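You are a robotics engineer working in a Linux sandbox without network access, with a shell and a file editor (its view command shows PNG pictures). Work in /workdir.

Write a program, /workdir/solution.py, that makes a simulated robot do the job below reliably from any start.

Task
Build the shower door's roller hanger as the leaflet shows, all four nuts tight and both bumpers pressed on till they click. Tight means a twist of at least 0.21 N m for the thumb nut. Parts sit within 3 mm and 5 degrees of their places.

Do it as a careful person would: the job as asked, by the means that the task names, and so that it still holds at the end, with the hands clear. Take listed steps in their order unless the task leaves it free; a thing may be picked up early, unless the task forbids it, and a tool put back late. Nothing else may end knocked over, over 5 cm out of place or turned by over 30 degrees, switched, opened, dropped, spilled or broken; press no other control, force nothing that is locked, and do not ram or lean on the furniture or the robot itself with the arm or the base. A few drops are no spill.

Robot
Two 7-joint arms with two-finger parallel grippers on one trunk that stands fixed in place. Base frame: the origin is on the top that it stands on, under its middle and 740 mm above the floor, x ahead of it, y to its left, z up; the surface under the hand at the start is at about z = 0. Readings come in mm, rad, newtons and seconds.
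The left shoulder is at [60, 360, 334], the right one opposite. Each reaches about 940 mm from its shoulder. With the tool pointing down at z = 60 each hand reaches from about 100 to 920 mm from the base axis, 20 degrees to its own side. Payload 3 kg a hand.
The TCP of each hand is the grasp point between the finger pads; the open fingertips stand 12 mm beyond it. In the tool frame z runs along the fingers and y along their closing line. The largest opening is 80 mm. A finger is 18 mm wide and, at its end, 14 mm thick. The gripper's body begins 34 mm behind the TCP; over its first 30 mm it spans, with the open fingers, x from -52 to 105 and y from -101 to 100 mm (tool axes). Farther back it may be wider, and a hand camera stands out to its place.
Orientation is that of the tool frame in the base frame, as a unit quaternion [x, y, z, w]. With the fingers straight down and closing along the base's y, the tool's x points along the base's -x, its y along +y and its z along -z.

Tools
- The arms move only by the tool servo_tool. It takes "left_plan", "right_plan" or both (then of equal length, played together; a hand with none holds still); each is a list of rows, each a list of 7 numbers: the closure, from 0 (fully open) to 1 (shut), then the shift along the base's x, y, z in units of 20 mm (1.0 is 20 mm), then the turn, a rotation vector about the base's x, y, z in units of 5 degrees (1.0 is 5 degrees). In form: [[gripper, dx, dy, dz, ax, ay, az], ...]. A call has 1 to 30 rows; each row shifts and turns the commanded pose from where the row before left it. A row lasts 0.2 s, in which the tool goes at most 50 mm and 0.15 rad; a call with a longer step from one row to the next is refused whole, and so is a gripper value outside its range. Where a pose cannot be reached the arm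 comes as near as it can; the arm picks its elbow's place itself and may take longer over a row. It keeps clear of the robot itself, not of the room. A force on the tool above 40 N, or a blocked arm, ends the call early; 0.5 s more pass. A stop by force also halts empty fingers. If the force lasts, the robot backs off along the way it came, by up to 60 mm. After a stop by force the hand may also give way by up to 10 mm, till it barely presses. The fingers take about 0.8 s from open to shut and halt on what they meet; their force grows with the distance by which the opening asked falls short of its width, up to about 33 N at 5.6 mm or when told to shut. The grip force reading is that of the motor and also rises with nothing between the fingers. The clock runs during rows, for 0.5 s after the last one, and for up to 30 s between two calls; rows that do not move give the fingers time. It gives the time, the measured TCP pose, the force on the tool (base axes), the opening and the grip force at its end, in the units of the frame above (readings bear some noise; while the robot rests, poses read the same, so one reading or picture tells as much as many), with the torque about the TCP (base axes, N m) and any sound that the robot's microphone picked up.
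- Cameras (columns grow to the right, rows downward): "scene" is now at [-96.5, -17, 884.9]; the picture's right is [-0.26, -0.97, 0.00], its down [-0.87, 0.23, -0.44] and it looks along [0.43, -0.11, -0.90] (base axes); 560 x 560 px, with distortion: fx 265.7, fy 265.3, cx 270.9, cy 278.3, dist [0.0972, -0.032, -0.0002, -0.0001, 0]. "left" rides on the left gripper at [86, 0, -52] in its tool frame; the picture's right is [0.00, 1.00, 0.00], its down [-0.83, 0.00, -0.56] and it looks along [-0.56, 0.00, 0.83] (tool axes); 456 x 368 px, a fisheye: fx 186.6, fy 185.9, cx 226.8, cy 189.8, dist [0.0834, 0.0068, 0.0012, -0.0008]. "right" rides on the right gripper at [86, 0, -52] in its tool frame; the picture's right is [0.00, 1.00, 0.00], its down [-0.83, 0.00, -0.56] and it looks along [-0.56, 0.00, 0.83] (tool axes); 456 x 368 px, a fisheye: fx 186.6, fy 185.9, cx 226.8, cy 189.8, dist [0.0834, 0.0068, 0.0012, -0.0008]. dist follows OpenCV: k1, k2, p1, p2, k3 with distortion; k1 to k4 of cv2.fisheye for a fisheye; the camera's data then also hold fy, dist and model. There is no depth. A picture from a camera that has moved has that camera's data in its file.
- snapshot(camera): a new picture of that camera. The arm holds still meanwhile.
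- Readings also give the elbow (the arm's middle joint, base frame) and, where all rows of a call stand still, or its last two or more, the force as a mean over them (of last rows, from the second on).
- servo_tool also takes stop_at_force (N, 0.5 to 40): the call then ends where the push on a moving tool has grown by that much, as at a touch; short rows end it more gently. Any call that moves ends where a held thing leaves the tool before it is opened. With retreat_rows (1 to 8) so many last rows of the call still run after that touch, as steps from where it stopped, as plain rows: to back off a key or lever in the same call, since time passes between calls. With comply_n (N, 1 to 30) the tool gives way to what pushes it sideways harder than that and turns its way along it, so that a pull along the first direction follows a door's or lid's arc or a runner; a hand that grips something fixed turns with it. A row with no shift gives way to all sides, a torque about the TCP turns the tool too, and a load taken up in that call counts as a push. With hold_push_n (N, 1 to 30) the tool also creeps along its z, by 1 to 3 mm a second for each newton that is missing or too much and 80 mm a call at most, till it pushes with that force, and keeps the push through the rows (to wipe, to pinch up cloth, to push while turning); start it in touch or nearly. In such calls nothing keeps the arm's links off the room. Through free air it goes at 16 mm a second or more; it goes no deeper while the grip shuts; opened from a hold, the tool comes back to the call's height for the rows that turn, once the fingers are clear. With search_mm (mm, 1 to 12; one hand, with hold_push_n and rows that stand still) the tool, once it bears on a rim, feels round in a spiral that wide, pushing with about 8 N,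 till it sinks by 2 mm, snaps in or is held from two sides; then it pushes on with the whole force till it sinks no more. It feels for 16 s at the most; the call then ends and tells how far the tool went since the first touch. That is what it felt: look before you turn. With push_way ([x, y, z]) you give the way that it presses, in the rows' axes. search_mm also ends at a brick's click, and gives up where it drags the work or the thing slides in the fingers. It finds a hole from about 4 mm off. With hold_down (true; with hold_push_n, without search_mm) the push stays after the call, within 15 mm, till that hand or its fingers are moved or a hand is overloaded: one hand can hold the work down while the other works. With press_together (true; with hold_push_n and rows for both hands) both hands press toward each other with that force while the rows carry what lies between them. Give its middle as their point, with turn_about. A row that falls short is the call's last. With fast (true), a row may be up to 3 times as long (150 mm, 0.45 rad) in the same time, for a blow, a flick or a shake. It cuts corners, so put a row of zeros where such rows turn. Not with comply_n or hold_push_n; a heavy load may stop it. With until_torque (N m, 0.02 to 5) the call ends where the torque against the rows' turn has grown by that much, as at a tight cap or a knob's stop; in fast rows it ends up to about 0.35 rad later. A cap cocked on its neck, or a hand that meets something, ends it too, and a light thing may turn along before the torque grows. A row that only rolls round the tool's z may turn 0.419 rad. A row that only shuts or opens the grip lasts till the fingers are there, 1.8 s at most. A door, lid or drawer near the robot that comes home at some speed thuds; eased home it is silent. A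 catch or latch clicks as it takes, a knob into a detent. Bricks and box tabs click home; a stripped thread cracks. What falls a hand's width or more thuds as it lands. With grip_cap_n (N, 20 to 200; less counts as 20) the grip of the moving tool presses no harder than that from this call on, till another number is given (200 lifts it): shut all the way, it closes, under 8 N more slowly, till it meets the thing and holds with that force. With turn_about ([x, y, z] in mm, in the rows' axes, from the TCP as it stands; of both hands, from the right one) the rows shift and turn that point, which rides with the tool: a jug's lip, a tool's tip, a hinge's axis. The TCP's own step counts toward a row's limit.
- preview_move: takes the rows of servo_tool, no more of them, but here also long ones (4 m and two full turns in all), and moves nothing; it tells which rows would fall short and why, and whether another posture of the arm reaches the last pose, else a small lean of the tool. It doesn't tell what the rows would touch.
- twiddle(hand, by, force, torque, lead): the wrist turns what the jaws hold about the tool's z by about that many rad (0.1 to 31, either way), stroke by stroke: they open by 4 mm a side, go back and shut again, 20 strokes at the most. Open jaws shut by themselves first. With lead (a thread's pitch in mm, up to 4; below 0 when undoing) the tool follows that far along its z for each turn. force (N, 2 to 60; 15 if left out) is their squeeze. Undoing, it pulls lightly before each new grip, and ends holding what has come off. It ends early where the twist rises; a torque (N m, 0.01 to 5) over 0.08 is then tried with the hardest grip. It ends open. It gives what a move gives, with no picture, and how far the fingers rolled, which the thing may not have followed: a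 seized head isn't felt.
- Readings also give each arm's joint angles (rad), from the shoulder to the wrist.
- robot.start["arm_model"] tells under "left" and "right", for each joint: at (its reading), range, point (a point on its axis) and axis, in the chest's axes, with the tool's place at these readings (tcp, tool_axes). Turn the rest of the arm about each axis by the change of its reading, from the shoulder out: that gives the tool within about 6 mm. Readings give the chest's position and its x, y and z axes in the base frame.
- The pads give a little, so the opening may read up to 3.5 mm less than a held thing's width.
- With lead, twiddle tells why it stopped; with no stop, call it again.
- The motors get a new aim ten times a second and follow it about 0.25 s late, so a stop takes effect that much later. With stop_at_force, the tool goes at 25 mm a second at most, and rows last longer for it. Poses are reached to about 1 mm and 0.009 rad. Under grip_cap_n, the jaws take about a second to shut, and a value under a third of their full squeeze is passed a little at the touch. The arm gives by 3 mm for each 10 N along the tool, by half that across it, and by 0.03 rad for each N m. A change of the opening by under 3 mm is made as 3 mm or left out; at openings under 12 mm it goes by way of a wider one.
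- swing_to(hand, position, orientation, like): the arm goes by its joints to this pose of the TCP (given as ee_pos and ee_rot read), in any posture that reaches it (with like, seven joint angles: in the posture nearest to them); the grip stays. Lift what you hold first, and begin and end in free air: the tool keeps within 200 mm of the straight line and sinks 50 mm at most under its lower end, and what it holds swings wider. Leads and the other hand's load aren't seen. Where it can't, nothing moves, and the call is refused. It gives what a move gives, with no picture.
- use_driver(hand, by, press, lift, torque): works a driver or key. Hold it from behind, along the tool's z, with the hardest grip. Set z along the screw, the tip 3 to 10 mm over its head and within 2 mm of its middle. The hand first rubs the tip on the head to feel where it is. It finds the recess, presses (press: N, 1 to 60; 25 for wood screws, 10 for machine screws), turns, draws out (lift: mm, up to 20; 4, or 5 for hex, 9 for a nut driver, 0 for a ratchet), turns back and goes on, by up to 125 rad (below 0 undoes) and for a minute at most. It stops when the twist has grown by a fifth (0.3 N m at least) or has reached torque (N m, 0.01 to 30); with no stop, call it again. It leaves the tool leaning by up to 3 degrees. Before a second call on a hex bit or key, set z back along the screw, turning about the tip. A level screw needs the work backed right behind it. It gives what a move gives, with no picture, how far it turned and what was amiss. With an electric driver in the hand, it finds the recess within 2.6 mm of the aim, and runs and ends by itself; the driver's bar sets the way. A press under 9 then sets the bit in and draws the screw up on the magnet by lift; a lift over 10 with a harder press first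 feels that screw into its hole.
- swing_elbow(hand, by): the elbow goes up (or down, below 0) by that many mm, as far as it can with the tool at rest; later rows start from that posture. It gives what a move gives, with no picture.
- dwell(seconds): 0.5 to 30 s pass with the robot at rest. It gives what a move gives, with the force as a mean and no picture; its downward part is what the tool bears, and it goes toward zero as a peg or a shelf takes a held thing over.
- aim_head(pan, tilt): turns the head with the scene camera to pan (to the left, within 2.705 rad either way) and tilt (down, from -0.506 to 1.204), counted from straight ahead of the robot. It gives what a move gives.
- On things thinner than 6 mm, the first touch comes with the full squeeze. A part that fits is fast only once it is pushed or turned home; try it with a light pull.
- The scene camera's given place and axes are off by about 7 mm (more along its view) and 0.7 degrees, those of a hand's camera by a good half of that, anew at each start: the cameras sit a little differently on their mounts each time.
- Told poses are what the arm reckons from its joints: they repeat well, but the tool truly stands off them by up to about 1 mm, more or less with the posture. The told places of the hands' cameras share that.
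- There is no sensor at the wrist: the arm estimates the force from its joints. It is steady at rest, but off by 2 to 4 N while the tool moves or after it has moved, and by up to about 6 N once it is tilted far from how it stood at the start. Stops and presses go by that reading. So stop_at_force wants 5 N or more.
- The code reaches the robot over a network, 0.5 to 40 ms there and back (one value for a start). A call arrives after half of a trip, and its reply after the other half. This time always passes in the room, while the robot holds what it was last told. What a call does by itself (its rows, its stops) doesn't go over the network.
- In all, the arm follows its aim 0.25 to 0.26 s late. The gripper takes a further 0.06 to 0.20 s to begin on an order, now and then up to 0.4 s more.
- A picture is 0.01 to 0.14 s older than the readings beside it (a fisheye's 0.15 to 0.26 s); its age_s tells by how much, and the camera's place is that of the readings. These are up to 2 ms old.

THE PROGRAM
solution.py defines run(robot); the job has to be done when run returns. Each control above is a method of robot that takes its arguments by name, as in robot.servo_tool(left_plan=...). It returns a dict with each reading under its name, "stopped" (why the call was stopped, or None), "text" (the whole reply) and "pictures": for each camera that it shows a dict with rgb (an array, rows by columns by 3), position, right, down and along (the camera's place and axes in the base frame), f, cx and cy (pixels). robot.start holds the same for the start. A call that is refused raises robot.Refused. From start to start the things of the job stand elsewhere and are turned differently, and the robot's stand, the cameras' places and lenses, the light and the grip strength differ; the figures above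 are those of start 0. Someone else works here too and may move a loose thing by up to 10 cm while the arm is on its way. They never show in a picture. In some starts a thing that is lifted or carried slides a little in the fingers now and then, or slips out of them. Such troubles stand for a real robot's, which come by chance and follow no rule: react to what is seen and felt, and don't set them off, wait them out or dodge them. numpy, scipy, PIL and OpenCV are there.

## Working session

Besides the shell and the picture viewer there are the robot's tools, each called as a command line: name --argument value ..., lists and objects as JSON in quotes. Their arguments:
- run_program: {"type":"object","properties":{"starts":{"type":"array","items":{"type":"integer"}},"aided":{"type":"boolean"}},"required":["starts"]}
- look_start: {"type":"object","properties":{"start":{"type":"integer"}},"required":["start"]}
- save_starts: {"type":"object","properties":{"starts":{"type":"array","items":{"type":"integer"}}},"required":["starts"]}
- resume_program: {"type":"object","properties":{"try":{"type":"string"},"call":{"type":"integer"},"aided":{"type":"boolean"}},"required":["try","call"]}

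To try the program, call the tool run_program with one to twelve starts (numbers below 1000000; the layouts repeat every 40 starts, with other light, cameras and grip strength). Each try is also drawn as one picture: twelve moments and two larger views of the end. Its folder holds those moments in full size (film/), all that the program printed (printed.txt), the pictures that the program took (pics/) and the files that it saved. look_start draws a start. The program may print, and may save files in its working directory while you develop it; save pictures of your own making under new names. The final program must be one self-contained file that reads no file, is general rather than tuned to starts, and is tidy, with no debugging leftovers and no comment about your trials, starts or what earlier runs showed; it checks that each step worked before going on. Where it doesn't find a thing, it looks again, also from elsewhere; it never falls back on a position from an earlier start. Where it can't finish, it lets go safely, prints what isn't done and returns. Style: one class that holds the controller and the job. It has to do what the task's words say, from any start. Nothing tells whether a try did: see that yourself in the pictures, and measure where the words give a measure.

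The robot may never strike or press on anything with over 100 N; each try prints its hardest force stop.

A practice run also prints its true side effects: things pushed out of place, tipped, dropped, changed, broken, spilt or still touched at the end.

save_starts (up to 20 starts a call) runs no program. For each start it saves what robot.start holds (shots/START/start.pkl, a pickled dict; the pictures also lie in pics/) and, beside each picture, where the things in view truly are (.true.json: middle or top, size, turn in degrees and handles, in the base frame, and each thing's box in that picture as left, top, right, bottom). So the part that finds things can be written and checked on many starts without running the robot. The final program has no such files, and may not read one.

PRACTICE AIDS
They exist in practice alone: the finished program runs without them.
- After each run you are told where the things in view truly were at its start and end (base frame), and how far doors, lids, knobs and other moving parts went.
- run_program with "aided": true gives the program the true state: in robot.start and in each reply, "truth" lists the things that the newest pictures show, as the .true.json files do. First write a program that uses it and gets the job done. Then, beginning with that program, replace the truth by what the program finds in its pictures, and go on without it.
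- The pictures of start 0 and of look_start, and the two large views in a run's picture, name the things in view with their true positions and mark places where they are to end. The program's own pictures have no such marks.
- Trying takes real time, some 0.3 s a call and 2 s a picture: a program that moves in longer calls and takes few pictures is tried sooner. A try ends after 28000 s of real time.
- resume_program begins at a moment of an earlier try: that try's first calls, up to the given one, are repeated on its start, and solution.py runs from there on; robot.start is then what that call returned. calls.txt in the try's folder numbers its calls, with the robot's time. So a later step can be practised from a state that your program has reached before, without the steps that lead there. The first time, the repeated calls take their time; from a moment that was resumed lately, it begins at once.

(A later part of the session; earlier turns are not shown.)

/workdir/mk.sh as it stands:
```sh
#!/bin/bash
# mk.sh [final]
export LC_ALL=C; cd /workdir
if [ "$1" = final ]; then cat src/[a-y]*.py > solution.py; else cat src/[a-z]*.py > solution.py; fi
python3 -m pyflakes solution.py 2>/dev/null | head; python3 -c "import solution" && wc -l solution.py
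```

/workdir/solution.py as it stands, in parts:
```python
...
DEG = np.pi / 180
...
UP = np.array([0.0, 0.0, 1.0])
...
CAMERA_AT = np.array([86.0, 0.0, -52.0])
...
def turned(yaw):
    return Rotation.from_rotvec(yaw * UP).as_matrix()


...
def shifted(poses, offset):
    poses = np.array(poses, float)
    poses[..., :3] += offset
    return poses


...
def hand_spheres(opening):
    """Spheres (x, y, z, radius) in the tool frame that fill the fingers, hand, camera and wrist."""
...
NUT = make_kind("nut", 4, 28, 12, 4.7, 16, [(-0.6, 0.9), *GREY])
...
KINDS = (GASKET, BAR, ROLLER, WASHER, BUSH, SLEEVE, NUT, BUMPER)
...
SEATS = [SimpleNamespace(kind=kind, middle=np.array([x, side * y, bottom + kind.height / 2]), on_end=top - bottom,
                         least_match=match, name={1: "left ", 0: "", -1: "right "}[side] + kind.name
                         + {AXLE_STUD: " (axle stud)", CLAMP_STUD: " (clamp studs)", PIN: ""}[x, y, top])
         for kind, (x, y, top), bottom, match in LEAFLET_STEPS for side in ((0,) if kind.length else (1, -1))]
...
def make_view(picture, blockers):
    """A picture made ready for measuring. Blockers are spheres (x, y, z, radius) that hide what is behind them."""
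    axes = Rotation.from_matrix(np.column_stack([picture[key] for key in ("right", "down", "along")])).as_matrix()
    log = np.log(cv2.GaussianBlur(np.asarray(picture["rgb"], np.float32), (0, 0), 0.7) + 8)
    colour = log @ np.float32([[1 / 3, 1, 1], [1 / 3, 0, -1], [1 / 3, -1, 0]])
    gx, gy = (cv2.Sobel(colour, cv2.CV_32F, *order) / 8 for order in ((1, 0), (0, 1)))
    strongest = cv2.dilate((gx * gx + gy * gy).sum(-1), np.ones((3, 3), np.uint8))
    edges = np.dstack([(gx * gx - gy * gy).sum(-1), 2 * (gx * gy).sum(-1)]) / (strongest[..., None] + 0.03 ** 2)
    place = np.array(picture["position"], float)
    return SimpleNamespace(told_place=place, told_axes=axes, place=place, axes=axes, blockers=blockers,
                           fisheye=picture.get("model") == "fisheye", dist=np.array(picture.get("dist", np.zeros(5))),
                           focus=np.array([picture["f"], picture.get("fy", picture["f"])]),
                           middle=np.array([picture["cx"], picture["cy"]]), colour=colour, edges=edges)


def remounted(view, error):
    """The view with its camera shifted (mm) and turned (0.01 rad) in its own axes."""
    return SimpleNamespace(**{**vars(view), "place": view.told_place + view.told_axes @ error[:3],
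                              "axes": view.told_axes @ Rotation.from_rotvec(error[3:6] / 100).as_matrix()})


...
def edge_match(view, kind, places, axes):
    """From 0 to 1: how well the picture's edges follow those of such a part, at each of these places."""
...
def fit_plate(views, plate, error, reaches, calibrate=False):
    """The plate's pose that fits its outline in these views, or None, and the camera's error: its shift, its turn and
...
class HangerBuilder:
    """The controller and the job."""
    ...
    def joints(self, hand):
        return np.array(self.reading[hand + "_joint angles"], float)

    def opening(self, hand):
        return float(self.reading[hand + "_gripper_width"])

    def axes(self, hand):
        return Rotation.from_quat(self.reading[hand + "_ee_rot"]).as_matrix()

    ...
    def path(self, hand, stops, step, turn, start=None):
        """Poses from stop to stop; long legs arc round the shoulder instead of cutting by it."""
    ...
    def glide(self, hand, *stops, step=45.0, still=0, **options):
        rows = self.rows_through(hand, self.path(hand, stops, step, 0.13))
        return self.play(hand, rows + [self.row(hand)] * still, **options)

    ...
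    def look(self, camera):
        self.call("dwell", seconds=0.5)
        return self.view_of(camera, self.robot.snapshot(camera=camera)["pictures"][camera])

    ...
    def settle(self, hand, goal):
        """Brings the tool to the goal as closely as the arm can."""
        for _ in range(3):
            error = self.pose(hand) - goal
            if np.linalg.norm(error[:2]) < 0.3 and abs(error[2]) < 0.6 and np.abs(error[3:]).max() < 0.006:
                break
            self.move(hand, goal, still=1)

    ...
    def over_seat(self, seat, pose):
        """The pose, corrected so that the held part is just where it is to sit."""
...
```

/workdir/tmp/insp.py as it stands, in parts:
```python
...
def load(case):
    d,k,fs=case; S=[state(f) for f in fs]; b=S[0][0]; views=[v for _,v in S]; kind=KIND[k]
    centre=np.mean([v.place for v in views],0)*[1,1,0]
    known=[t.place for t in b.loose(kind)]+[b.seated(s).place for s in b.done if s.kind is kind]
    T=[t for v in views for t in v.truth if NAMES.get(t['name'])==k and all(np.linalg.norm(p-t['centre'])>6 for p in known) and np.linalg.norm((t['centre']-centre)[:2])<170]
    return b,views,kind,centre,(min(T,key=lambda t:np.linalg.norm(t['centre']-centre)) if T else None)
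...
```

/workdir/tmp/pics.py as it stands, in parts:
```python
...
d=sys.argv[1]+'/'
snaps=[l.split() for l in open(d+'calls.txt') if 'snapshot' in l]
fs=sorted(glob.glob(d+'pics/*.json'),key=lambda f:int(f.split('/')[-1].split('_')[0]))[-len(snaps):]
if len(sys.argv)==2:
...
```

View /workdir/tmp/sheet1.png

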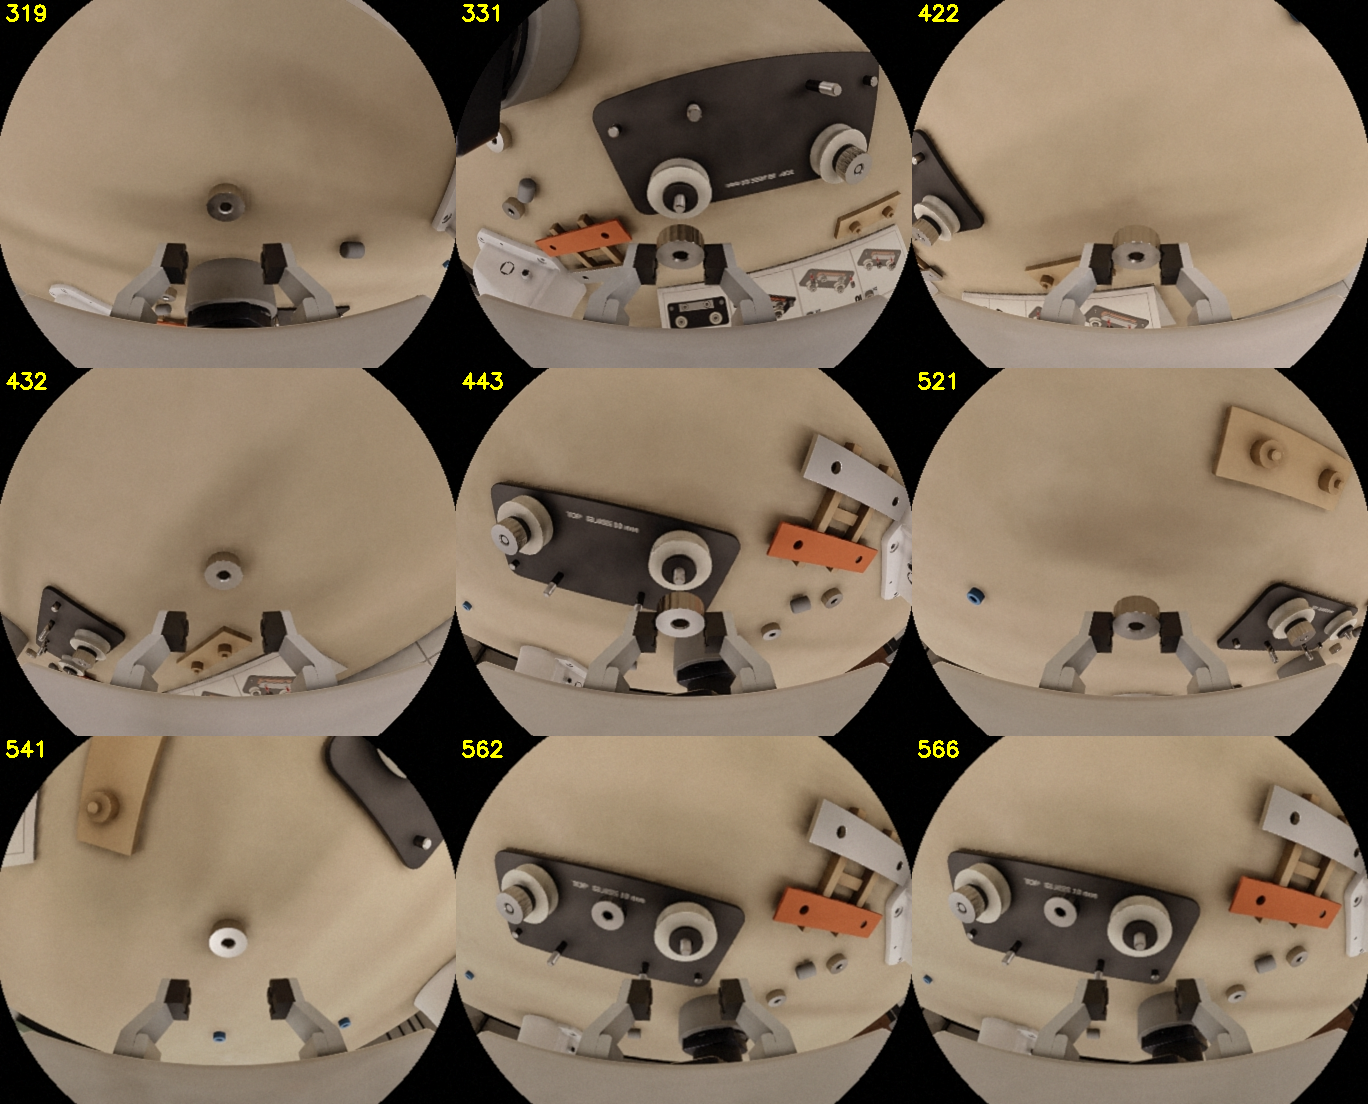

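View /workdir/tmp/sheet.png

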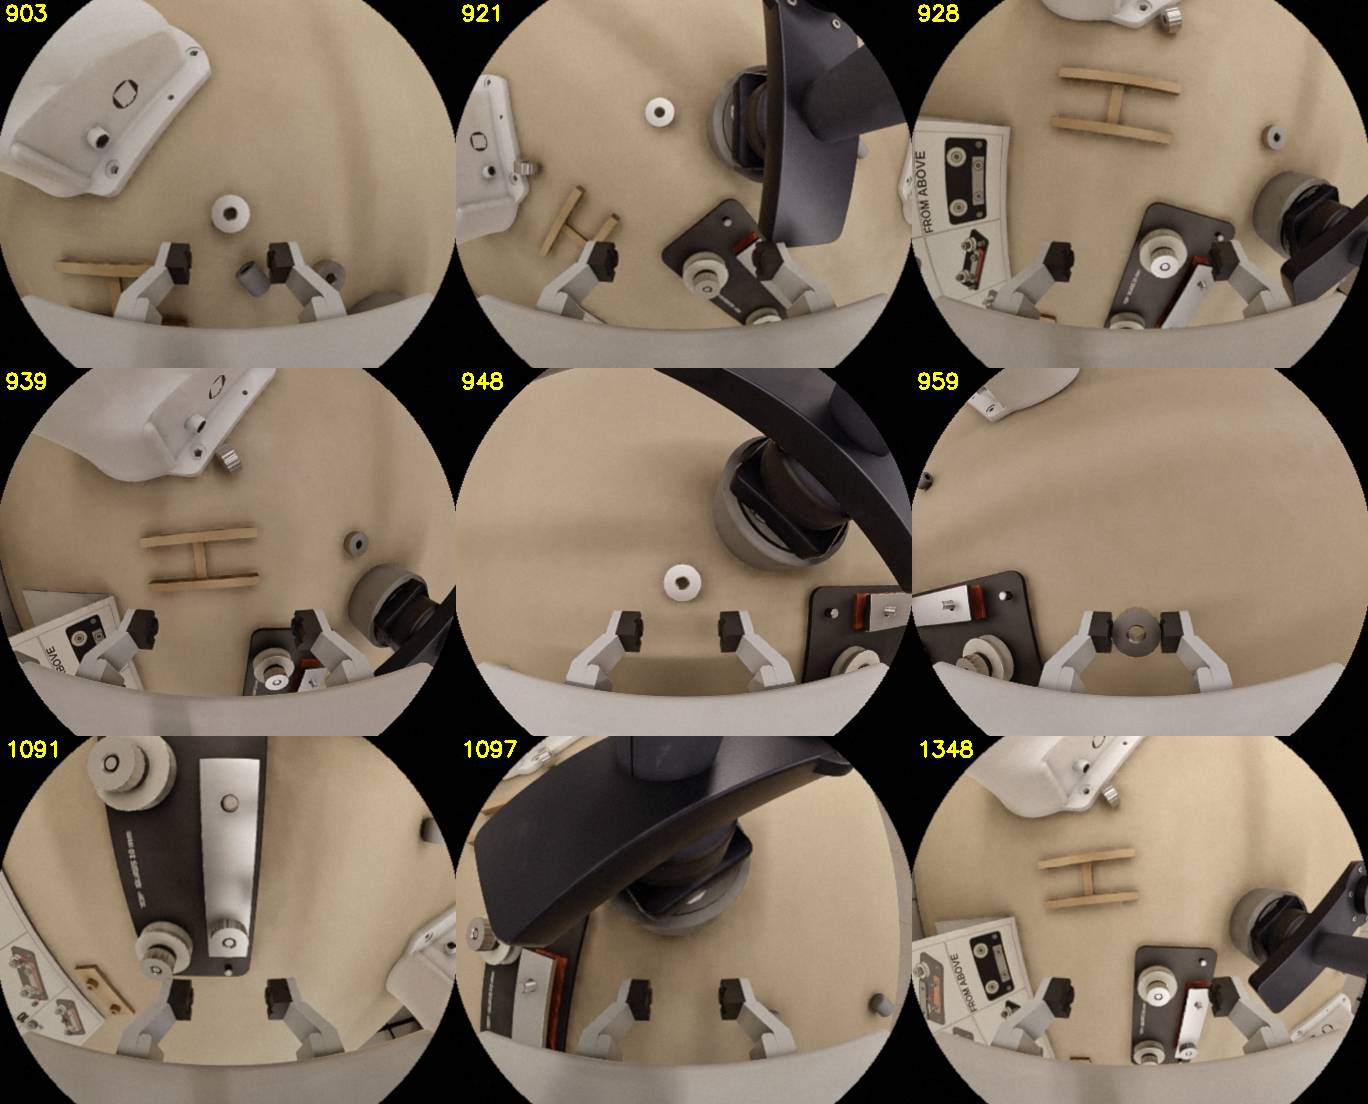

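```bash
cd /workdir && sed -n 325,350p runs/030_start142/calls.txt | tr '\n' ';'; echo; sed -n 604,640p runs/030_start142/calls.txt | tr '\n' ';'; echo; cat > tmp/off142.py <<'EOF'
import sys,json,glob,pickle; sys.path.insert(0,'.')
from solution import *
np.set_printoptions(suppress=True,precision=2,linewidth=200)
d='runs/030_start142/'
snaps=[l.split()[0] for l in open(d+'calls.txt') if 'snapshot' in l]
fs=sorted(glob.glob(d+'pics/*.json'),key=lambda f:int(f.split('/')[-1].split('_')[0]))[-len(snaps):]
CAM=np.array([[0,1,0],[-0.829,0,-0.559],[-0.559,0,0.829]]).T
def view(n,opening=80,err=np.zeros(7)):
    f=fs[snaps.index(str(n))]; j=json.load(open(f)); j['rgb']=cv2.imread(f[:-5]+'.png')[...,::-1]
    A=np.column_stack([j[k] for k in ('right','down','along')])@CAM.T; tcp=np.array(j['position'])-A@CAMERA_AT
    s=hand_spheres(opening)[:-6]; v=remounted(make_view(j,np.c_[tcp+s[:,:3]@A.T,s[:,3]+2]),err); v.tcp,v.A=tcp,A; return v
P=np.array([196,18,0,-48*DEG])
E={}
for h,ns in (('L',(12,16,20)),('R',(56,64,72))):
    p,E[h]=fit_plate([view(n) for n in ns],P,np.zeros(7),(20,12,6,3,2),True); print(h,p,p[3]/DEG,E[h])
for h,n,o in [('R',99,15),('R',106,24),('L',126,15),('L',135,24),('L',148,50),('R',183,50),('L',214,27),('L',235,27),('L',244,36),('L',260,28),('L',314,38),('L',331,28),('L',443,28),('R',562,38),('R',566,38),('R',604,28),('R',711,38),('L',881,28),('R',990,28)]:
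    v=view(n,o,E[h]); p,_=fit_plate([v],P,E[h],(18,10,5,3,2))
    if p is None: print(n,None); continue
    print(h,n,'tcp',v.tcp,'plate',p[:3],round(p[3]/DEG,2),'right stud',p[:3]+turned(p[3])@[26,-70,0],'left stud',p[:3]+turned(p[3])@[26,70,0])
EOF
python3 tmp/off142.py
```

```text
325 421.2 s servo_tool;326 422.7 s servo_tool;327 422.8 s preview_move;328 429.4 s servo_tool;329 432.3 s servo_tool;330 433.3 s dwell;331 433.4 s snapshot;332 434.5 s servo_tool;333 435.4 s servo_tool;334 436.4 s servo_tool;335 437.3 s servo_tool;336 438.5 s servo_tool;337 439.2 s servo_tool;338 440.5 s servo_tool;339 441.2 s servo_tool;340 442.2 s servo_tool;341 443.1 s servo_tool;342 444.0 s servo_tool;343 445.0 s servo_tool;344 445.7 s servo_tool;345 446.6 s servo_tool;346 447.6 s servo_tool;347 448.5 s servo_tool;348 449.5 s servo_tool;349 450.2 s servo_tool;350 451.2 s servo_tool;
604 710.8 s snapshot;605 712.1 s servo_tool;606 713.5 s servo_tool;607 714.6 s servo_tool;608 715.6 s servo_tool;609 716.7 s servo_tool;610 717.8 s servo_tool;611 719.0 s servo_tool;612 720.0 s swing_elbow;613 721.2 s servo_tool;614 722.2 s swing_elbow;615 723.3 s servo_tool;616 724.4 s servo_tool;617 725.6 s servo_tool;618 726.7 s servo_tool;619 727.8 s servo_tool;620 729.2 s servo_tool;621 730.3 s servo_tool;622 731.4 s servo_tool;623 732.6 s servo_tool;624 733.8 s servo_tool;625 734.9 s swing_elbow;626 735.9 s servo_tool;627 737.1 s servo_tool;628 738.2 s servo_tool;629 739.5 s servo_tool;630 740.6 s servo_tool;631 741.7 s servo_tool;632 742.8 s servo_tool;633 744.1 s servo_tool;634 745.2 s servo_tool;635 746.3 s servo_tool;636 747.1 s servo_tool;637 748.0 s servo_tool;638 749.1 s servo_tool;639 750.4 s servo_tool;640 751.5 s servo_tool;
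L [199.43  14.16  -0.    -0.78] -44.67613918741213 [ 2.43  0.33 -1.51 -0.91 -0.19 -0.24  0.06]
R [197.84  13.95  -0.    -0.79] -45.23607007050223 [-0.75  1.08 -1.01 -0.62  0.09  0.45 -0.  ]
R 99 tcp [265.82  44.12  90.88] plate [197.65  13.9    0.16] -45.15 right stud [166.37 -53.9    0.16] left stud [265.61  44.84   0.16]
R 106 tcp [265.26  45.13  90.7 ] plate [197.74  13.88  -0.02] -45.14 right stud [166.46 -53.93  -0.02] left stud [265.7   44.83  -0.02]
L 126 tcp [167.27 -53.97  91.05] plate [199.45  14.5    0.22] -44.62 right stud [168.79 -53.58   0.22] left stud [267.12  46.06   0.22]
L 135 tcp [168.91 -52.69  90.9 ] plate [199.78  14.7    0.21] -44.63 right stud [169.11 -53.38   0.21] left stud [267.46  46.25   0.21]
L 148 tcp [267.99  46.13  91.  ] plate [199.79  14.11   0.29] -44.72 right stud [169.01 -53.92   0.29] left stud [267.53  45.56   0.29]
R 183 tcp [169.64 -53.85  91.13] plate [198.48  13.68   0.24] -45.34 right stud [166.97 -54.02   0.24] left stud [266.55  44.39   0.24]
L 214 tcp [267.13  43.82  90.96] plate [199.74  14.24  -0.03] -44.67 right stud [169.01 -53.82  -0.03] left stud [267.44  45.74  -0.03]
L 235 tcp [169.9  -53.63  90.76] plate [199.44  14.69   0.  ] -44.61 right stud [168.79 -53.4    0.  ] left stud [267.11  46.27   0.  ]
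L 244 tcp [168.28 -53.54  90.72] plate [199.33  14.78   0.12] -44.63 right stud [168.66 -53.31   0.12] left stud [267.01  46.33   0.12]
L 260 tcp [267.63  46.68  90.29] plate [199.91  14.26   0.16] -44.72 right stud [169.13 -53.77   0.16] left stud [267.64  45.71   0.16]
L 314 tcp [268.41  45.05  90.67] plate [200.4   13.86  -0.02] -45.04 right stud [169.24 -54.    -0.02] left stud [268.3   44.93  -0.02]
L 331 tcp [169.85 -54.38  91.21] plate [200.13  14.5    0.25] -45.08 right stud [168.92 -53.34   0.25] left stud [268.06  45.51   0.25]
L 443 tcp [169.72 -53.59  91.13] plate [199.72  16.32   0.75] -45.77 right stud [167.7  -51.14   0.75] left stud [268.02  46.51   0.75]
R 562 tcp [167.96 -50.98  90.75] plate [196.76  18.03   0.17] -47.86 right stud [162.3  -48.22   0.17] left stud [266.11  45.71   0.17]
R 566 tcp [162.31 -48.82  90.89] plate [196.58  18.13   0.38] -47.83 right stud [162.15 -48.13   0.38] left stud [265.92  45.85   0.38]
R 604 tcp [161.75 -48.98  90.67] plate [195.98  18.12   0.11] -47.99 right stud [161.37 -48.05   0.11] left stud [265.4   45.65   0.11]
R 711 tcp [161.42 -47.91  90.96] plate [195.65  18.27   0.14] -48.14 right stud [160.86 -47.81   0.14] left stud [265.14  45.61   0.14]
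L 881 tcp [175.18  42.89  91.37] plate [197.08  17.93   0.03] -47.57 right stud [162.96 -48.49   0.03] left stud [266.29  45.97   0.03]
R 990 tcp [208.27  72.67  90.49] plate [195.36  17.66   0.05] -48.12 right stud [160.6  -48.43   0.05] left stud [264.84  45.03   0.05]
```

```bash
cd /workdir && cat src/[a-x]*.py > solution.py && cat >> solution.py <<'EOF'


np.set_printoptions(suppress=True,precision=2,linewidth=200)
def run(robot):
    b=HangerBuilder(robot); h='left'
    b.plate=np.array([200.13,14.5,0.25,-45.08*DEG]); b.closure[h]=1.0
    seat=SEATS[7]; b.done=SEATS[:7]
    b.held=SimpleNamespace(kind=NUT,hand=h,place=np.array([0,0,10.]),least=20,doubtful=False,axes=b.axes(h).T)
    def tr():
        r=robot.snapshot(camera=h)
        return [(t['name'][:9],t['centre'],t['tilt']) for t in r.get('truth',[]) if np.hypot(t['centre'][0]-169,t['centre'][1]+54)<20 or 'plate' in t['name']]
    print(b.pose(h),b.opening(h),b.joints(h),tr())
    pose=b.over_seat(seat,b.pose(h)); print('pose',pose)
    for off in ((0,0),(0,0),(0.7,0),(-0.7,0),(0,0.7),(0,-0.7)):
        aim=shifted(pose,[*off,0])
        b.glide(h,shifted(aim,15*UP),step=15); b.settle(h,shifted(aim,15*UP)); print('above',b.pose(h)-pose,b.reading[h+'_wrist_force'])
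        r=b.glide(h,shifted(aim,0.5*UP),step=3,stop_at_force=6); print('  down',b.pose(h)-pose,b.reading[h+'_wrist_force'],r['stopped'],tr())
        r=b.glide(h,shifted(aim,0.5*UP),step=1.5,stop_at_force=6); print('  more',b.pose(h)-pose,b.reading[h+'_wrist_force'],r['stopped'],tr())
EOF
python3 -c "import solution"
```

```text
(no output)
```

resume_program --try "030_start142" --call 331 --aided true

```text
start 142: the program ran to its end; ended at 464 s after 44 calls; force stops 0; side effects: dh clamp nut1 is still touched; picture: runs/031_start142/film.png
truly, at the start (base frame, mm): gasket strip middle [98.0, -182.0, 14.0], turned -130.0 degrees; clamp bar middle [152.0, -227.0, 15.0], turned -130.0 degrees; axle bush middle [612.0, 268.0, 10.0], turned 26.0 degrees; door roller middle [505.0, 149.0, 8.0], turned -68.0 degrees; thick washer middle [438.0, 52.0, 21.0], turned -127.0 degrees; pane sleeve middle [454.0, 331.0, 5.0], turned 65.0 degrees; axle bush middle [182.0, 165.0, 10.0], turned -111.0 degrees; door roller middle [323.0, 138.0, 8.0], turned 118.0 degrees; thick washer middle [402.0, 4.0, 21.0], turned -127.0 degrees; pane sleeve middle [271.0, 365.0, 5.0], turned 144.0 degrees; thumb nut middle [6.0, -188.0, 6.0], turned -13.0 degrees; thumb nut middle [-12.0, -95.0, 6.0], turned -12.0 degrees; end bumper middle [29.0, -141.0, 9.0], turned 83.0 degrees; thumb nut middle [288.0, -76.0, 6.0], turned -129.0 degrees; thumb nut middle [-112.0, 60.0, 6.0], turned -105.0 degrees; end bumper middle [11.0, 142.0, 9.0], turned -126.0 degrees
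truly, at the end (base frame, mm): gasket strip middle [98.0, -182.0, 14.0], turned -130.0 degrees; clamp bar middle [152.0, -227.0, 15.0], turned -130.0 degrees; door roller middle [267.0, 45.0, 19.0], turned -84.0 degrees; thick washer middle [267.0, 45.0, 30.0], turned -128.0 degrees; door roller middle [168.0, -54.0, 19.0], turned 163.0 degrees; thick washer middle [168.0, -53.0, 31.0], turned -142.0 degrees; pane sleeve middle [271.0, 365.0, 5.0], turned 144.0 degrees; thumb nut middle [6.0, -188.0, 6.0], turned -13.0 degrees; thumb nut middle [-12.0, -95.0, 6.0], turned -12.0 degrees; end bumper middle [29.0, -141.0, 9.0], turned 83.0 degrees; thumb nut middle [267.0, 45.0, 39.0], turned -178.0 degrees; thumb nut middle [168.0, -54.0, 47.0], turned -135.0 degrees; end bumper middle [11.0, 142.0, 9.0], turned -126.0 degrees; hanger plate middle [199.0, 14.0, 22.0], turned -135.0 degrees; plate rest middle [125.0, -205.0, 6.0], turned -130.0 degrees; peg block middle [420.0, 28.0, 12.0], turned -127.0 degrees
.0, -53.0, 31.0], 0), ('thumb nut', [168.0, -53.0, 46.0], 0)]
above [-1.13  0.05 14.95  0.    0.  ] [0.8, -0.5, -0.1]
  down [-0.53 -0.65 11.55  0.    0.  ] [1.5, -0.9, 1.3] stopped in row 3 (left hand): the force on the tool changed by as much as was asked; the commanded pose now lies on the row's line, as far along as the tool got [('axle bush', [168.0, -53.0, 18.0], 0), ('door roll', [167.0, -54.0, 19.0], 0), ('thick was', [168.0, -53.0, 31.0], 0), ('thumb nut', [168.0, -54.0, 46.0], 0)]
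  more [-0.43 -0.45 11.65 -0.   -0.01] [1.1, -1.4, 0.0] stopped in row 3 (left hand): the force on the tool changed by as much as was asked; the commanded pose now lies on the row's line, as far along as the tool got [('axle bush', [168.0, -53.0, 18.0], 0), ('door roll', [167.0, -54.0, 19.0], 0), ('thick was', [168.0, -53.0, 31.0], 0), ('thumb nut', [168.0, -53.0, 47.0], 1)]
above [-0.23  0.55 15.05  0.   -0.  ] [0.0, -1.5, -0.2]
  down [ 0.17  0.15 11.25  0.   -0.  ] [-0.4, -0.8, -0.2] stopped in row 3 (left hand): the force on the tool changed by as much as was asked; the commanded pose now lies on the row's line, as far along as the tool got [('axle bush', [168.0, -53.0, 18.0], 0), ('door roll', [167.0, -54.0, 19.0], 0), ('thick was', [168.0, -53.0, 31.0], 0), ('thumb nut', [168.0, -53.0, 46.0], 0)]
  more [-0.03  0.25 11.35  0.    0.  ] [0.1, -0.1, 0.7] stopped in row 3 (left hand): the force on the tool changed by as much as was asked; the commanded pose now lies on the row's line, as far along as the tool got [('axle bush', [168.0, -53.0, 18.0], 0), ('door roll', [167.0, -54.0, 19.0], 0), ('thick was', [168.0, -53.0, 31.0], 0), ('thumb nut', [168.0, -53.0, 47.0], 0)]
above [ 0.17 -0.65 15.45  0.   -0.  ] [0.2, -1.4, 0.7]
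  down [-0.13 -0.65 11.65  0.   -0.  ] [-0.6, -0.2, 2.4] stopped in row 3 (left hand): the force on the tool changed by as much as was asked; the commanded pose now lies on the row's line, as far along as the tool got [('axle bush', [168.0, -53.0, 18.0], 0), ('door roll', [168.0, -54.0, 19.0], 0), ('thick was', [168.0, -53.0, 31.0], 0), ('thumb nut', [168.0, -54.0, 47.0], 0)]
  more [-0.13 -0.75 11.65  0.   -0.  ] [-1.0, 0.6, 3.0] stopped in row 2 (left hand): the force on the tool changed by as much as was asked; the commanded pose now lies on the row's line, as far along as the tool got [('axle bush', [168.0, -53.0, 18.0], 0), ('door roll', [168.0, -54.0, 19.0], 0), ('thick was', [168.0, -53.0, 31.0], 0), ('thumb nut', [168.0, -54.0, 47.0], 0)]
```

```bash
cd /workdir && head -c 600 runs/031_start142/printed.txt; echo; cat tmp/slips.py | head -30; python3 - <<'EOF'
import glob,re,numpy as np
n=0
for f in sorted(glob.glob('runs/02[0-9]*/log.txt'))+sorted(glob.glob('runs/01[5-9]*/log.txt')):
    seat=''
    for l in open(f):
        if '=====' in l: seat=l.split('=====')[1].strip()
        m=re.search(r'(v\d+) (\w+) in hand: truth-belief \(tool\) \[(.*?)\] tilt (\d+)',l)
        if m and m[2]=='face_seat':
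            e=np.array(m[3].split(),float); n+=1
            if np.abs(e).max()>2.0 and np.abs(e).max()<30: print(f[5:-8],seat,m[1],e,m[4])
print(n)
EOF
```

```text
[169.5  -54.4   90.2   -1.05   0.  ] 26.2 [ 1.13  0.17  0.17  2.63 -0.09  0.35  0.33] [('axle bush', [167.0, -54.0, 18.0], 0), ('door roll', [167.0, -54.0, 19.0], 0), ('thick was', [168.0, -53.0, 31.0], 0), ('thumb nut', [169.0, -55.0, 76.0], 0)]
pose [168.93 -53.35  49.25  -1.05   0.  ]
above [ 0.07  0.05 15.55  0.    0.  ] [0.2, -0.5, -0.2]
  down [-0.83  0.05 11.65  0.    0.  ] [-2.1, -0.8, -6.3] stopped in row 2 (left hand): the force on the tool changed by as much as was asked; the commanded pose now lies on the row's line, as far along as the tool got [('axle bush', [167.0, -54.0, 18.0],
import glob,re,pickle,sys,numpy as np
np.set_printoptions(suppress=True,precision=0)
NAMES={'axle bush':'bush','door roller':'roller','thick washer':'washer','thumb nut':'nut','pane sleeve':'sleeve','end bumper':'bumper','gasket strip':'gasket','clamp bar':'clamp bar'}
rows=[];runs=0
for d in sorted(glob.glob('../runs/0*_start*')):
    if int(d.split('/')[-1][:3])<int(sys.argv[1]): continue
    try: L=open(d+'/log.txt').read().split('\n')
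    except: continue
    runs+=1
    P=None;hand=None
    for i,l in enumerate(L):
        m=re.search(r' cal \w+ \[.*\] \[(.*)\]',l)
        if m: P=np.array(m.group(1).split(),float)
        if 'left the tool' in l and 'STOPPED' in l:
            vs=re.findall(r'\[([-\d., ]+)\]',l); h='left' if '(left' in l else 'right'
            try: p=np.array(vs[0 if h=='left' else 3].split(','),float)
            except: continue
            kind=re.search(r'the (.*) slipped',L[i+1]+L[i+2]); kind=kind.group(1) if kind else '?'
            c,s=np.cos(P[3]),np.sin(P[3]); q=p[:2]-P[:2]; loc=np.array([c*q[0]+s*q[1],-s*q[0]+c*q[1]])
            over=abs(loc[0])<70 and abs(loc[1])<135
            rows.append((d[8:],kind,loc,p[2],over))
print(runs,'runs',len(rows),'slips',sum(r[4] for r in rows),'over plate')
for r in rows:
    if r[4]: print(*r[:4])
from collections import Counter
print(Counter(r[1] for r in rows)); print(Counter(Counter(r[0] for r in rows).values()))
020_start12 left washer (axle stud) v31 [-2.09  1.06 -0.1 ] 1
020_start22 left washer (axle stud) v26 [ 2.36  0.31 -0.09] 1
020_start22 left nut (axle stud) v32 [2.1  0.22 0.2 ] 0
020_start22 clamp bar (clamp studs) v58 [ 0.76 -0.17  3.8 ] 29
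023_start8 gasket (clamp studs) v47 [0.81 0.01 3.1 ] 1
023_start9 right nut (clamp studs) v68 [ 2.07  0.41 -0.8 ] 1
024_start15 left nut (axle stud) v37 [2.23 1.24 0.7 ] 0
024_start21 left nut (axle stud) v40 [ 2.2  -0.36 -0.29] 0
024_start27 clamp bar (clamp studs) v62 [1.46 0.53 4.2 ] 0
025_start32 right roller (axle stud) v24 [ 2.12  0.2  -0.1 ] 1
025_start32 clamp bar (clamp studs) v53 [ 0.16 -0.53  3.  ] 1
025_start33 left nut (clamp studs) v57 [ 2.08 -0.26 -0.91] 0
025_start39 right nut (axle stud) v43 [ 2.56  0.4  -0.09] 0
027_start20 right bush (axle stud) v34 [ 2.41  0.39 -0.3 ] 0
027_start20 right roller (axle stud) v50 [ 2.29 -0.44 -0.4 ] 180
027_start20 left nut (axle stud) v80 [ 2.16 -0.04 -0.4 ] 0
027_start20 right nut (axle stud) v88 [2.32 0.01 0.48] 1
027_start3 left nut (axle stud) v90 [ 2.32 -0.42 -0.81] 1
027_start3 clamp bar (clamp studs) v138 [-0.46 -0.2   4.7 ] 0
027_start34 gasket (clamp studs) v136 [-0.77 -0.16  2.2 ] 8
027_start7 right bush (axle stud) v26 [ 0.47 -0.15  3.29] 0
027_start7 right washer (axle stud) v73 [-2.41  0.63 -0.31] 1
029_start109 right roller (axle stud) v30 [ 2.3  -0.01 -0.  ] 0
029_start109 left nut (axle stud) v65 [ 2.06 -0.49 -0.61] 0
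029_start109 left bumper v102 [ 0.69 -0.67  2.3 ] 1
029_start114 clamp bar (clamp studs) v63 [1.   0.61 3.59] 1
1088
```

```bash
cd /workdir && ./mk.sh final && cat tmp/views.py && cat > tmp/slide.py <<'EOF'
import sys,glob,pickle; sys.path.insert(0,'..')
from solution import *
np.set_printoptions(suppress=True,precision=2,linewidth=200)
NAMES={'axle bush':'bush','door roller':'roller','thick washer':'washer','thumb nut':'nut','pane sleeve':'sleeve','end bumper':'bumper','gasket strip':'gasket','clamp bar':'clamp bar'}
K={k.name:k for k in KINDS}; R=[]
for f in sorted(glob.glob('../runs/02[3-9]*/v*_face_seat.pkl')):
    d=pickle.load(open(f,'rb'))
    if not d['held'] or not d['truth']: continue
    h=d['held']['hand']; kind=K[d['held']['kind']]; r=d['reading']
    A=Rotation.from_quat(r[h+'_ee_rot']).as_matrix(); p=np.array(r[h+'_ee_pos'])+A@d['held']['place']; ax=A@d['held']['axes']
    T=[t for t in d['truth'] if NAMES.get(t['name'])==kind.name]
    if not T: continue
    t=min(T,key=lambda t:np.linalg.norm(t['centre']-p)); e=(t['centre']-p)@A
    if np.abs(e).max()>30: continue
    v=remounted(make_view(d['pictures'][h],np.zeros((0,4))),d['err'])
    xs,zs=np.arange(-3,3.1,0.5),np.arange(-3,12.1,0.5)
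    off=(xs[:,None,None]*A[:,0]-zs[None,:,None]*UP).reshape(-1,3)
    S=edge_match(v,kind,p+off,ax).reshape(len(xs),len(zs))
    R.append(dict(f=f[8:-14],kind=kind.name,e=e,tilt=t['tilt'],S=S))
pickle.dump(R,open('slide.pkl','wb')); print(len(R))
EOF
cd tmp && time python3 slide.py && cat > slide2.py <<'EOF'
import pickle,numpy as np
np.set_printoptions(suppress=True,precision=2,linewidth=200)
R=pickle.load(open('slide.pkl','rb')); xs,zs=np.arange(-3,3.1,0.5),np.arange(-3,12.1,0.5)
for k in sorted({r['kind'] for r in R}):
    Q=[r for r in R if r['kind']==k]
    for name,pen in (('1dof',9),('2dof',0.0),('soft',0.02)):
        E=[]
        for r in Q:
            S=r['S']-pen*xs[:,None]**2; i,j=np.unravel_index(S.argmax(),S.shape); r[name]=(xs[i],zs[j],round(float(r['S'][i,j]),2),round(float(r['S'][4:9,4:9].max()),2)); E.append((xs[i],zs[j],r['S'][i,j],r['e'][2]))
        E=np.array(E); ok=np.abs(E[:,3])<2
        print('%-10s %s n=%d'%(k,name,len(Q)),'x',np.percentile(E[ok,0],[0,5,50,95,100]),'z',np.percentile(E[ok,1],[0,5,50,95,100]),'score',np.percentile(E[:,2],[0,5,50]),'true z',np.percentile(E[ok,3],[5,50,95]))
    for r in Q:
        if abs(r['e'][2])>1.9 or abs(r['soft'][1])>1.6: print('     ',r['f'],r['e'],r['tilt'],r['1dof'],r['2dof'],r['soft'])
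EOF
python3 slide2.py | sed 's/np.float64//g' | head -120
```

```text
1872 solution.py
import sys,pickle,glob,os,time; sys.path.insert(0,'/workdir/tmp')
os.system('cd /workdir; cat src/[a-y]*.py > tmp/mod.py')
from mod import *
np.set_printoptions(suppress=True,linewidth=170,precision=2)
NAMES={'axle bush':'bush','door roller':'roller','thick washer':'washer','thumb nut':'nut','pane sleeve':'sleeve','end bumper':'bumper','gasket strip':'gasket','clamp bar':'clamp bar'}
KIND={k.name:k for k in KINDS}
def state(f):
    """builder in the state of this saved view, and the view"""
    d=pickle.load(open(f,'rb')); (c,p),=d['pictures'].items(); n=int(f.split('start')[-1].split('/')[0])%40
    b=HangerBuilder(SimpleNamespace(start=pickle.load(open(f'/workdir/shots/{n}/start.pkl','rb'))))
    b.reading.update(d['reading']); b.camera_error[c]=d['err']; b.table_colour[c]=d['table']; b.plate=d['plate']; b.leaflet=d['leaflet']; b.to_wall=heading(b.plate[3])[:2]
    un=lambda t:None if t is None else SimpleNamespace(**{'askew':False,**t,'kind':KIND[t['kind']]})
    b.held=un(d['held']); b.things=[un(t) for t in d['things']]; b.done=SEATS[:d['done']]; b.astray=set(d['astray']); b.stands=[p if len(p)==8 else np.insert(p,6,0) for p in d.get('stands',[])]
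    v=b.view_of(c,p); v.rgb=p['rgb']; v.truth=d['truth']; v.t=d['reading']['t']; v.who=d['who']
    return b,v
def crop(v,centre,things=(),half=60,scale=3,text=''):
    u=project(v,np.array(centre,float)); im=np.ascontiguousarray(v.rgb)
    M=np.array([[scale,0,scale*(half-u[0])],[0,scale,scale*(half-u[1])]]); im=cv2.warpAffine(im,M,(2*half*scale,)*2,flags=cv2.INTER_CUBIC)
    for t,col in zip(things,[(255,0,0),(0,255,0),(0,128,255),(255,255,0)]*9):
        P,_,F=contour(t.kind,t.place[None],t.axes,v.place)
        for p in project(v,P[0][F[0]]): cv2.circle(im,tuple(int(round(x)) for x in M@np.r_[p,1]),1,col,-1)
    cv2.putText(im,text,(3,14),0,0.45,(255,255,0),1); return im
def sheet(ims,out,cols=5):
    from PIL import Image
    ims=list(ims)+[0*ims[0]]*(-len(ims)%cols); Image.fromarray(np.vstack([np.hstack(ims[i:i+cols]) for i in range(0,len(ims),cols)])).save(out)
921
bumper     1dof n=111 x [0. 0. 0. 0. 0.] z [-3.   -2.5  -0.75  0.5   8.  ] score [0.08 0.09 0.16] true z [-1.18 -0.4   0.51]
bumper     2dof n=111 x [-3.  -3.  -3.  -1.5  2.5] z [-0.5  0.   1.   2.5  4. ] score [0.11 0.11 0.22] true z [-1.18 -0.4   0.51]
bumper     soft n=111 x [-1.5  -1.27 -0.5   0.    0.5 ] z [-3.   -2.27 -0.5   1.    8.  ] score [0.09 0.1  0.18] true z [-1.18 -0.4   0.51]
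      023_start6/v066 [-0.27 -0.14 -0.9 ] 0 ((0.0), (-2.5), 0.18, 0.15) ((-3.0), (0.5), 0.19, 0.15) ((0.5), (-3.0), 0.18, 0.15)
      023_start9/v074 [ 1.72 -0.06  1.1 ] 1 ((0.0), (8.0), 0.16, 0.16) ((-3.0), (4.0), 0.21, 0.16) ((0.0), (8.0), 0.16, 0.16)
      024_start17/v076 [-0.91 -0.44 -0.9 ] 1 ((0.0), (-3.0), 0.22, 0.2) ((-3.0), (0.0), 0.27, 0.2) ((0.0), (-3.0), 0.22, 0.2)
      024_start21/v073 [-0.66  0.14 -1.1 ] 1 ((0.0), (-2.5), 0.1, 0.09) ((-3.0), (0.5), 0.16, 0.09) ((0.0), (-2.5), 0.1, 0.09)
      025_start18/v086 [-0.41 -0.16 -0.4 ] 1 ((0.0), (-2.5), 0.18, 0.19) ((-3.0), (0.5), 0.26, 0.19) ((-0.5), (-2.0), 0.2, 0.19)
      025_start32/v070 [ 1.   -0.13 -0.6 ] 0 ((0.0), (-2.5), 0.17, 0.19) ((-3.0), (0.5), 0.21, 0.19) ((0.0), (-2.5), 0.17, 0.19)
      025_start37/v069 [-0.45  0.19 -0.7 ] 2 ((0.0), (-2.5), 0.2, 0.18) ((-3.0), (1.5), 0.21, 0.18) ((0.0), (-2.5), 0.2, 0.18)
      029_start106/v091 [0.95 0.08 0.51] 1 ((0.0), (-2.0), 0.17, 0.17) ((-3.0), (1.5), 0.22, 0.17) ((0.0), (-2.0), 0.17, 0.17)
      029_start109/v102 [ 0.69 -0.67  2.3 ] 1 ((0.0), (1.5), 0.18, 0.18) ((-2.5), (3.0), 0.23, 0.18) ((-0.5), (2.0), 0.19, 0.18)
      029_start85/v076 [ 0.34 -0.05 -1.4 ] 0 ((0.0), (-2.5), 0.14, 0.16) ((-3.0), (1.0), 0.22, 0.16) ((0.0), (-2.5), 0.14, 0.16)
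bush       1dof n=121 x [0. 0. 0. 0. 0.] z [-1.5 -1.  -0.5  0.5  1.5] score [0.29 0.33 0.36] true z [-0.7  -0.1   0.51]
bush       2dof n=121 x [-3. -3. -2.  0.  1.] z [-0.5  0.   1.   2.   2.5] score [0.29 0.34 0.4 ] true z [-0.7  -0.1   0.51]
bush       soft n=121 x [-1.  -1.  -0.5  0.   0.5] z [-1.  -0.5  0.   0.5  2. ] score [0.29 0.33 0.38] true z [-0.7  -0.1   0.51]
      024_start27/v027 [1.39 0.27 1.7 ] 0 ((0.0), (1.5), 0.46, 0.44) ((-0.5), (2.0), 0.46, 0.44) ((-0.5), (2.0), 0.46, 0.44)
      027_start7/v026 [ 0.47 -0.15  3.29] 0 ((0.0), (2.5), 0.35, 0.31) ((-3.0), (4.5), 0.42, 0.31) ((-1.0), (3.0), 0.38, 0.31)
clamp bar  1dof n=57 x [0. 0. 0. 0. 0.] z [-1.5 -1.  -0.5  3.2 11. ] score [-0.02  0.24  0.48] true z [-0.54 -0.01  1.18]
clamp bar  2dof n=57 x [-1.5 -0.7  0.5  1.5  3. ] z [-3.  -1.5 -0.5  1.2  9.5] score [0.   0.26 0.52] true z [-0.54 -0.01  1.18]
clamp bar  soft n=57 x [-0.5 -0.2  0.5  1.   1.5] z [-3.  -1.5 -0.5  1.  10. ] score [-0.01  0.26  0.52] true z [-0.54 -0.01  1.18]
      023_start1/v052 [-0.06  0.81  0.1 ] 1 ((0.0), (-1.5), 0.36, 0.37) ((1.0), (-2.5), 0.39, 0.37) ((0.5), (-2.0), 0.38, 0.37)
      023_start22/v060 [ 0.28 -0.36  0.99] 32 ((0.0), (10.0), 0.02, -0.02) ((0.5), (9.5), 0.03, -0.02) ((0.0), (10.0), 0.02, -0.02)
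      024_start22/v131 [ 0.92 -0.31  1.  ] 31 ((0.0), (11.0), -0.02, -0.02) ((3.0), (-3.0), 0.01, -0.02) ((-0.5), (-3.0), -0.01, -0.02)
      024_start27/v062 [1.46 0.53 4.2 ] 0 ((0.0), (4.0), 0.51, 0.23) ((1.0), (3.5), 0.56, 0.23) ((-0.5), (4.0), 0.56, 0.23)
      025_start22/v051 [ 1.06 -0.15  1.79] 31 ((0.0), (6.5), -0.01, -0.01) ((2.5), (1.5), 0.0, -0.01) ((0.0), (6.5), -0.01, -0.01)
      025_start32/v053 [ 0.16 -0.53  3.  ] 1 ((0.0), (2.0), 0.51, 0.46) ((0.5), (2.0), 0.56, 0.46) ((0.5), (2.0), 0.56, 0.46)
      027_start3/v138 [-0.46 -0.2   4.7 ] 0 ((0.0), (4.5), 0.42, 0.29) ((-1.0), (5.0), 0.44, 0.29) ((0.5), (4.0), 0.44, 0.29)
      029_start114/v063 [1.   0.61 3.59] 1 ((0.0), (4.0), 0.37, 0.22) ((1.0), (3.0), 0.42, 0.22) ((1.0), (3.0), 0.42, 0.22)
gasket     1dof n=56 x [0. 0. 0. 0. 0.] z [-1.  -1.  -0.5  1.   1.5] score [0.35 0.44 0.57] true z [-0.67 -0.05  0.94]
gasket     2dof n=56 x [-1.  -0.5  0.   1.   1. ] z [-1.  -1.  -0.5  1.5  2.5] score [0.4  0.44 0.58] true z [-0.67 -0.05  0.94]
gasket     soft n=56 x [-0.5 -0.5  0.   0.5  1. ] z [-1.  -1.  -0.5  1.   2.5] score [0.37 0.44 0.58] true z [-0.67 -0.05  0.94]
      023_start8/v047 [0.81 0.01 3.1 ] 1 ((0.0), (2.5), 0.54, 0.44) ((0.0), (2.5), 0.54, 0.44) ((0.0), (2.5), 0.54, 0.44)
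      024_start13/v044 [-0.82  0.26  1.3 ] 1 ((0.0), (1.5), 0.62, 0.57) ((-0.5), (2.0), 0.65, 0.57) ((-0.5), (2.0), 0.65, 0.57)
      027_start34/v136 [-0.77 -0.16  2.2 ] 8 ((0.0), (7.0), 0.35, 0.29) ((1.5), (4.5), 0.4, 0.29) ((0.5), (6.5), 0.37, 0.29)
      029_start83/v048 [-0.6   0.13  0.4 ] 0 ((0.0), (-0.5), 0.44, 0.44) ((-0.5), (2.5), 0.46, 0.44) ((-0.5), (2.5), 0.46, 0.44)
nut        1dof n=222 x [0. 0. 0. 0. 0.] z [-1.5  -1.   -0.5   0.47  1.  ] score [0.3  0.37 0.51] true z [-0.69 -0.05  0.48]
nut        2dof n=222 x [-3.  -2.5 -1.   1.   2.5] z [-2.5 -1.   0.5  1.5  2. ] score [0.31 0.39 0.54] true z [-0.69 -0.05  0.48]
nut        soft n=222 x [-1.5 -1.  -0.5  0.   1. ] z [-1.5 -1.   0.   0.5  1. ] score [0.3  0.38 0.53] true z [-0.69 -0.05  0.48]
roller     1dof n=124 x [0. 0. 0. 0. 0.] z [-1.  -1.  -0.5  0.5  1. ] score [0.33 0.37 0.44] true z [-0.6 -0.   0.5]
roller     2dof n=124 x [-1.  -1.   0.5  1.5  2. ] z [-2.  -1.5 -0.5  0.   1. ] score [0.33 0.38 0.45] true z [-0.6 -0.   0.5]
roller     soft n=124 x [-0.5 -0.5  0.   0.5  1. ] z [-1.5 -1.  -0.5  0.   1. ] score [0.33 0.38 0.45] true z [-0.6 -0.   0.5]
sleeve     1dof n=111 x [0. 0. 0. 0. 0.] z [-1.5 -1.   0.   0.5  1.5] score [0.32 0.33 0.42] true z [-0.61 -0.    0.5 ]
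sleeve     2dof n=111 x [-3.  -3.  -3.  -2.5 -0.5] z [0.5 1.  1.5 2.5 3.5] score [0.37 0.41 0.49] true z [-0.61 -0.    0.5 ]
sleeve     soft n=111 x [-1.5 -1.  -0.5  0.   0. ] z [-1.  -0.5  0.   1.   2. ] score [0.34 0.35 0.44] true z [-0.61 -0.    0.5 ]
      025_start32/v050 [ 0.15 -0.4   2.  ] 0 ((0.0), (1.5), 0.4, 0.37) ((-3.0), (3.5), 0.52, 0.37) ((-1.0), (2.0), 0.44, 0.37)
washer     1dof n=119 x [0. 0. 0. 0. 0.] z [-2.  -1.  -0.5  0.5  1. ] score [0.26 0.28 0.33] true z [-0.6  -0.1   0.41]
washer     2dof n=119 x [-3.  -3.  -3.   0.5  3. ] z [-2.    0.    1.5   2.05  3.  ] score [0.31 0.32 0.39] true z [-0.6  -0.1   0.41]
washer     soft n=119 x [-2.  -1.5 -0.5  0.   0.5] z [-1.5 -0.5  0.   1.   1.5] score [0.27 0.29 0.36] true z [-0.6  -0.1   0.41]
real	0m17.930s
user	0m15.537s
sys	0m1.781s
```

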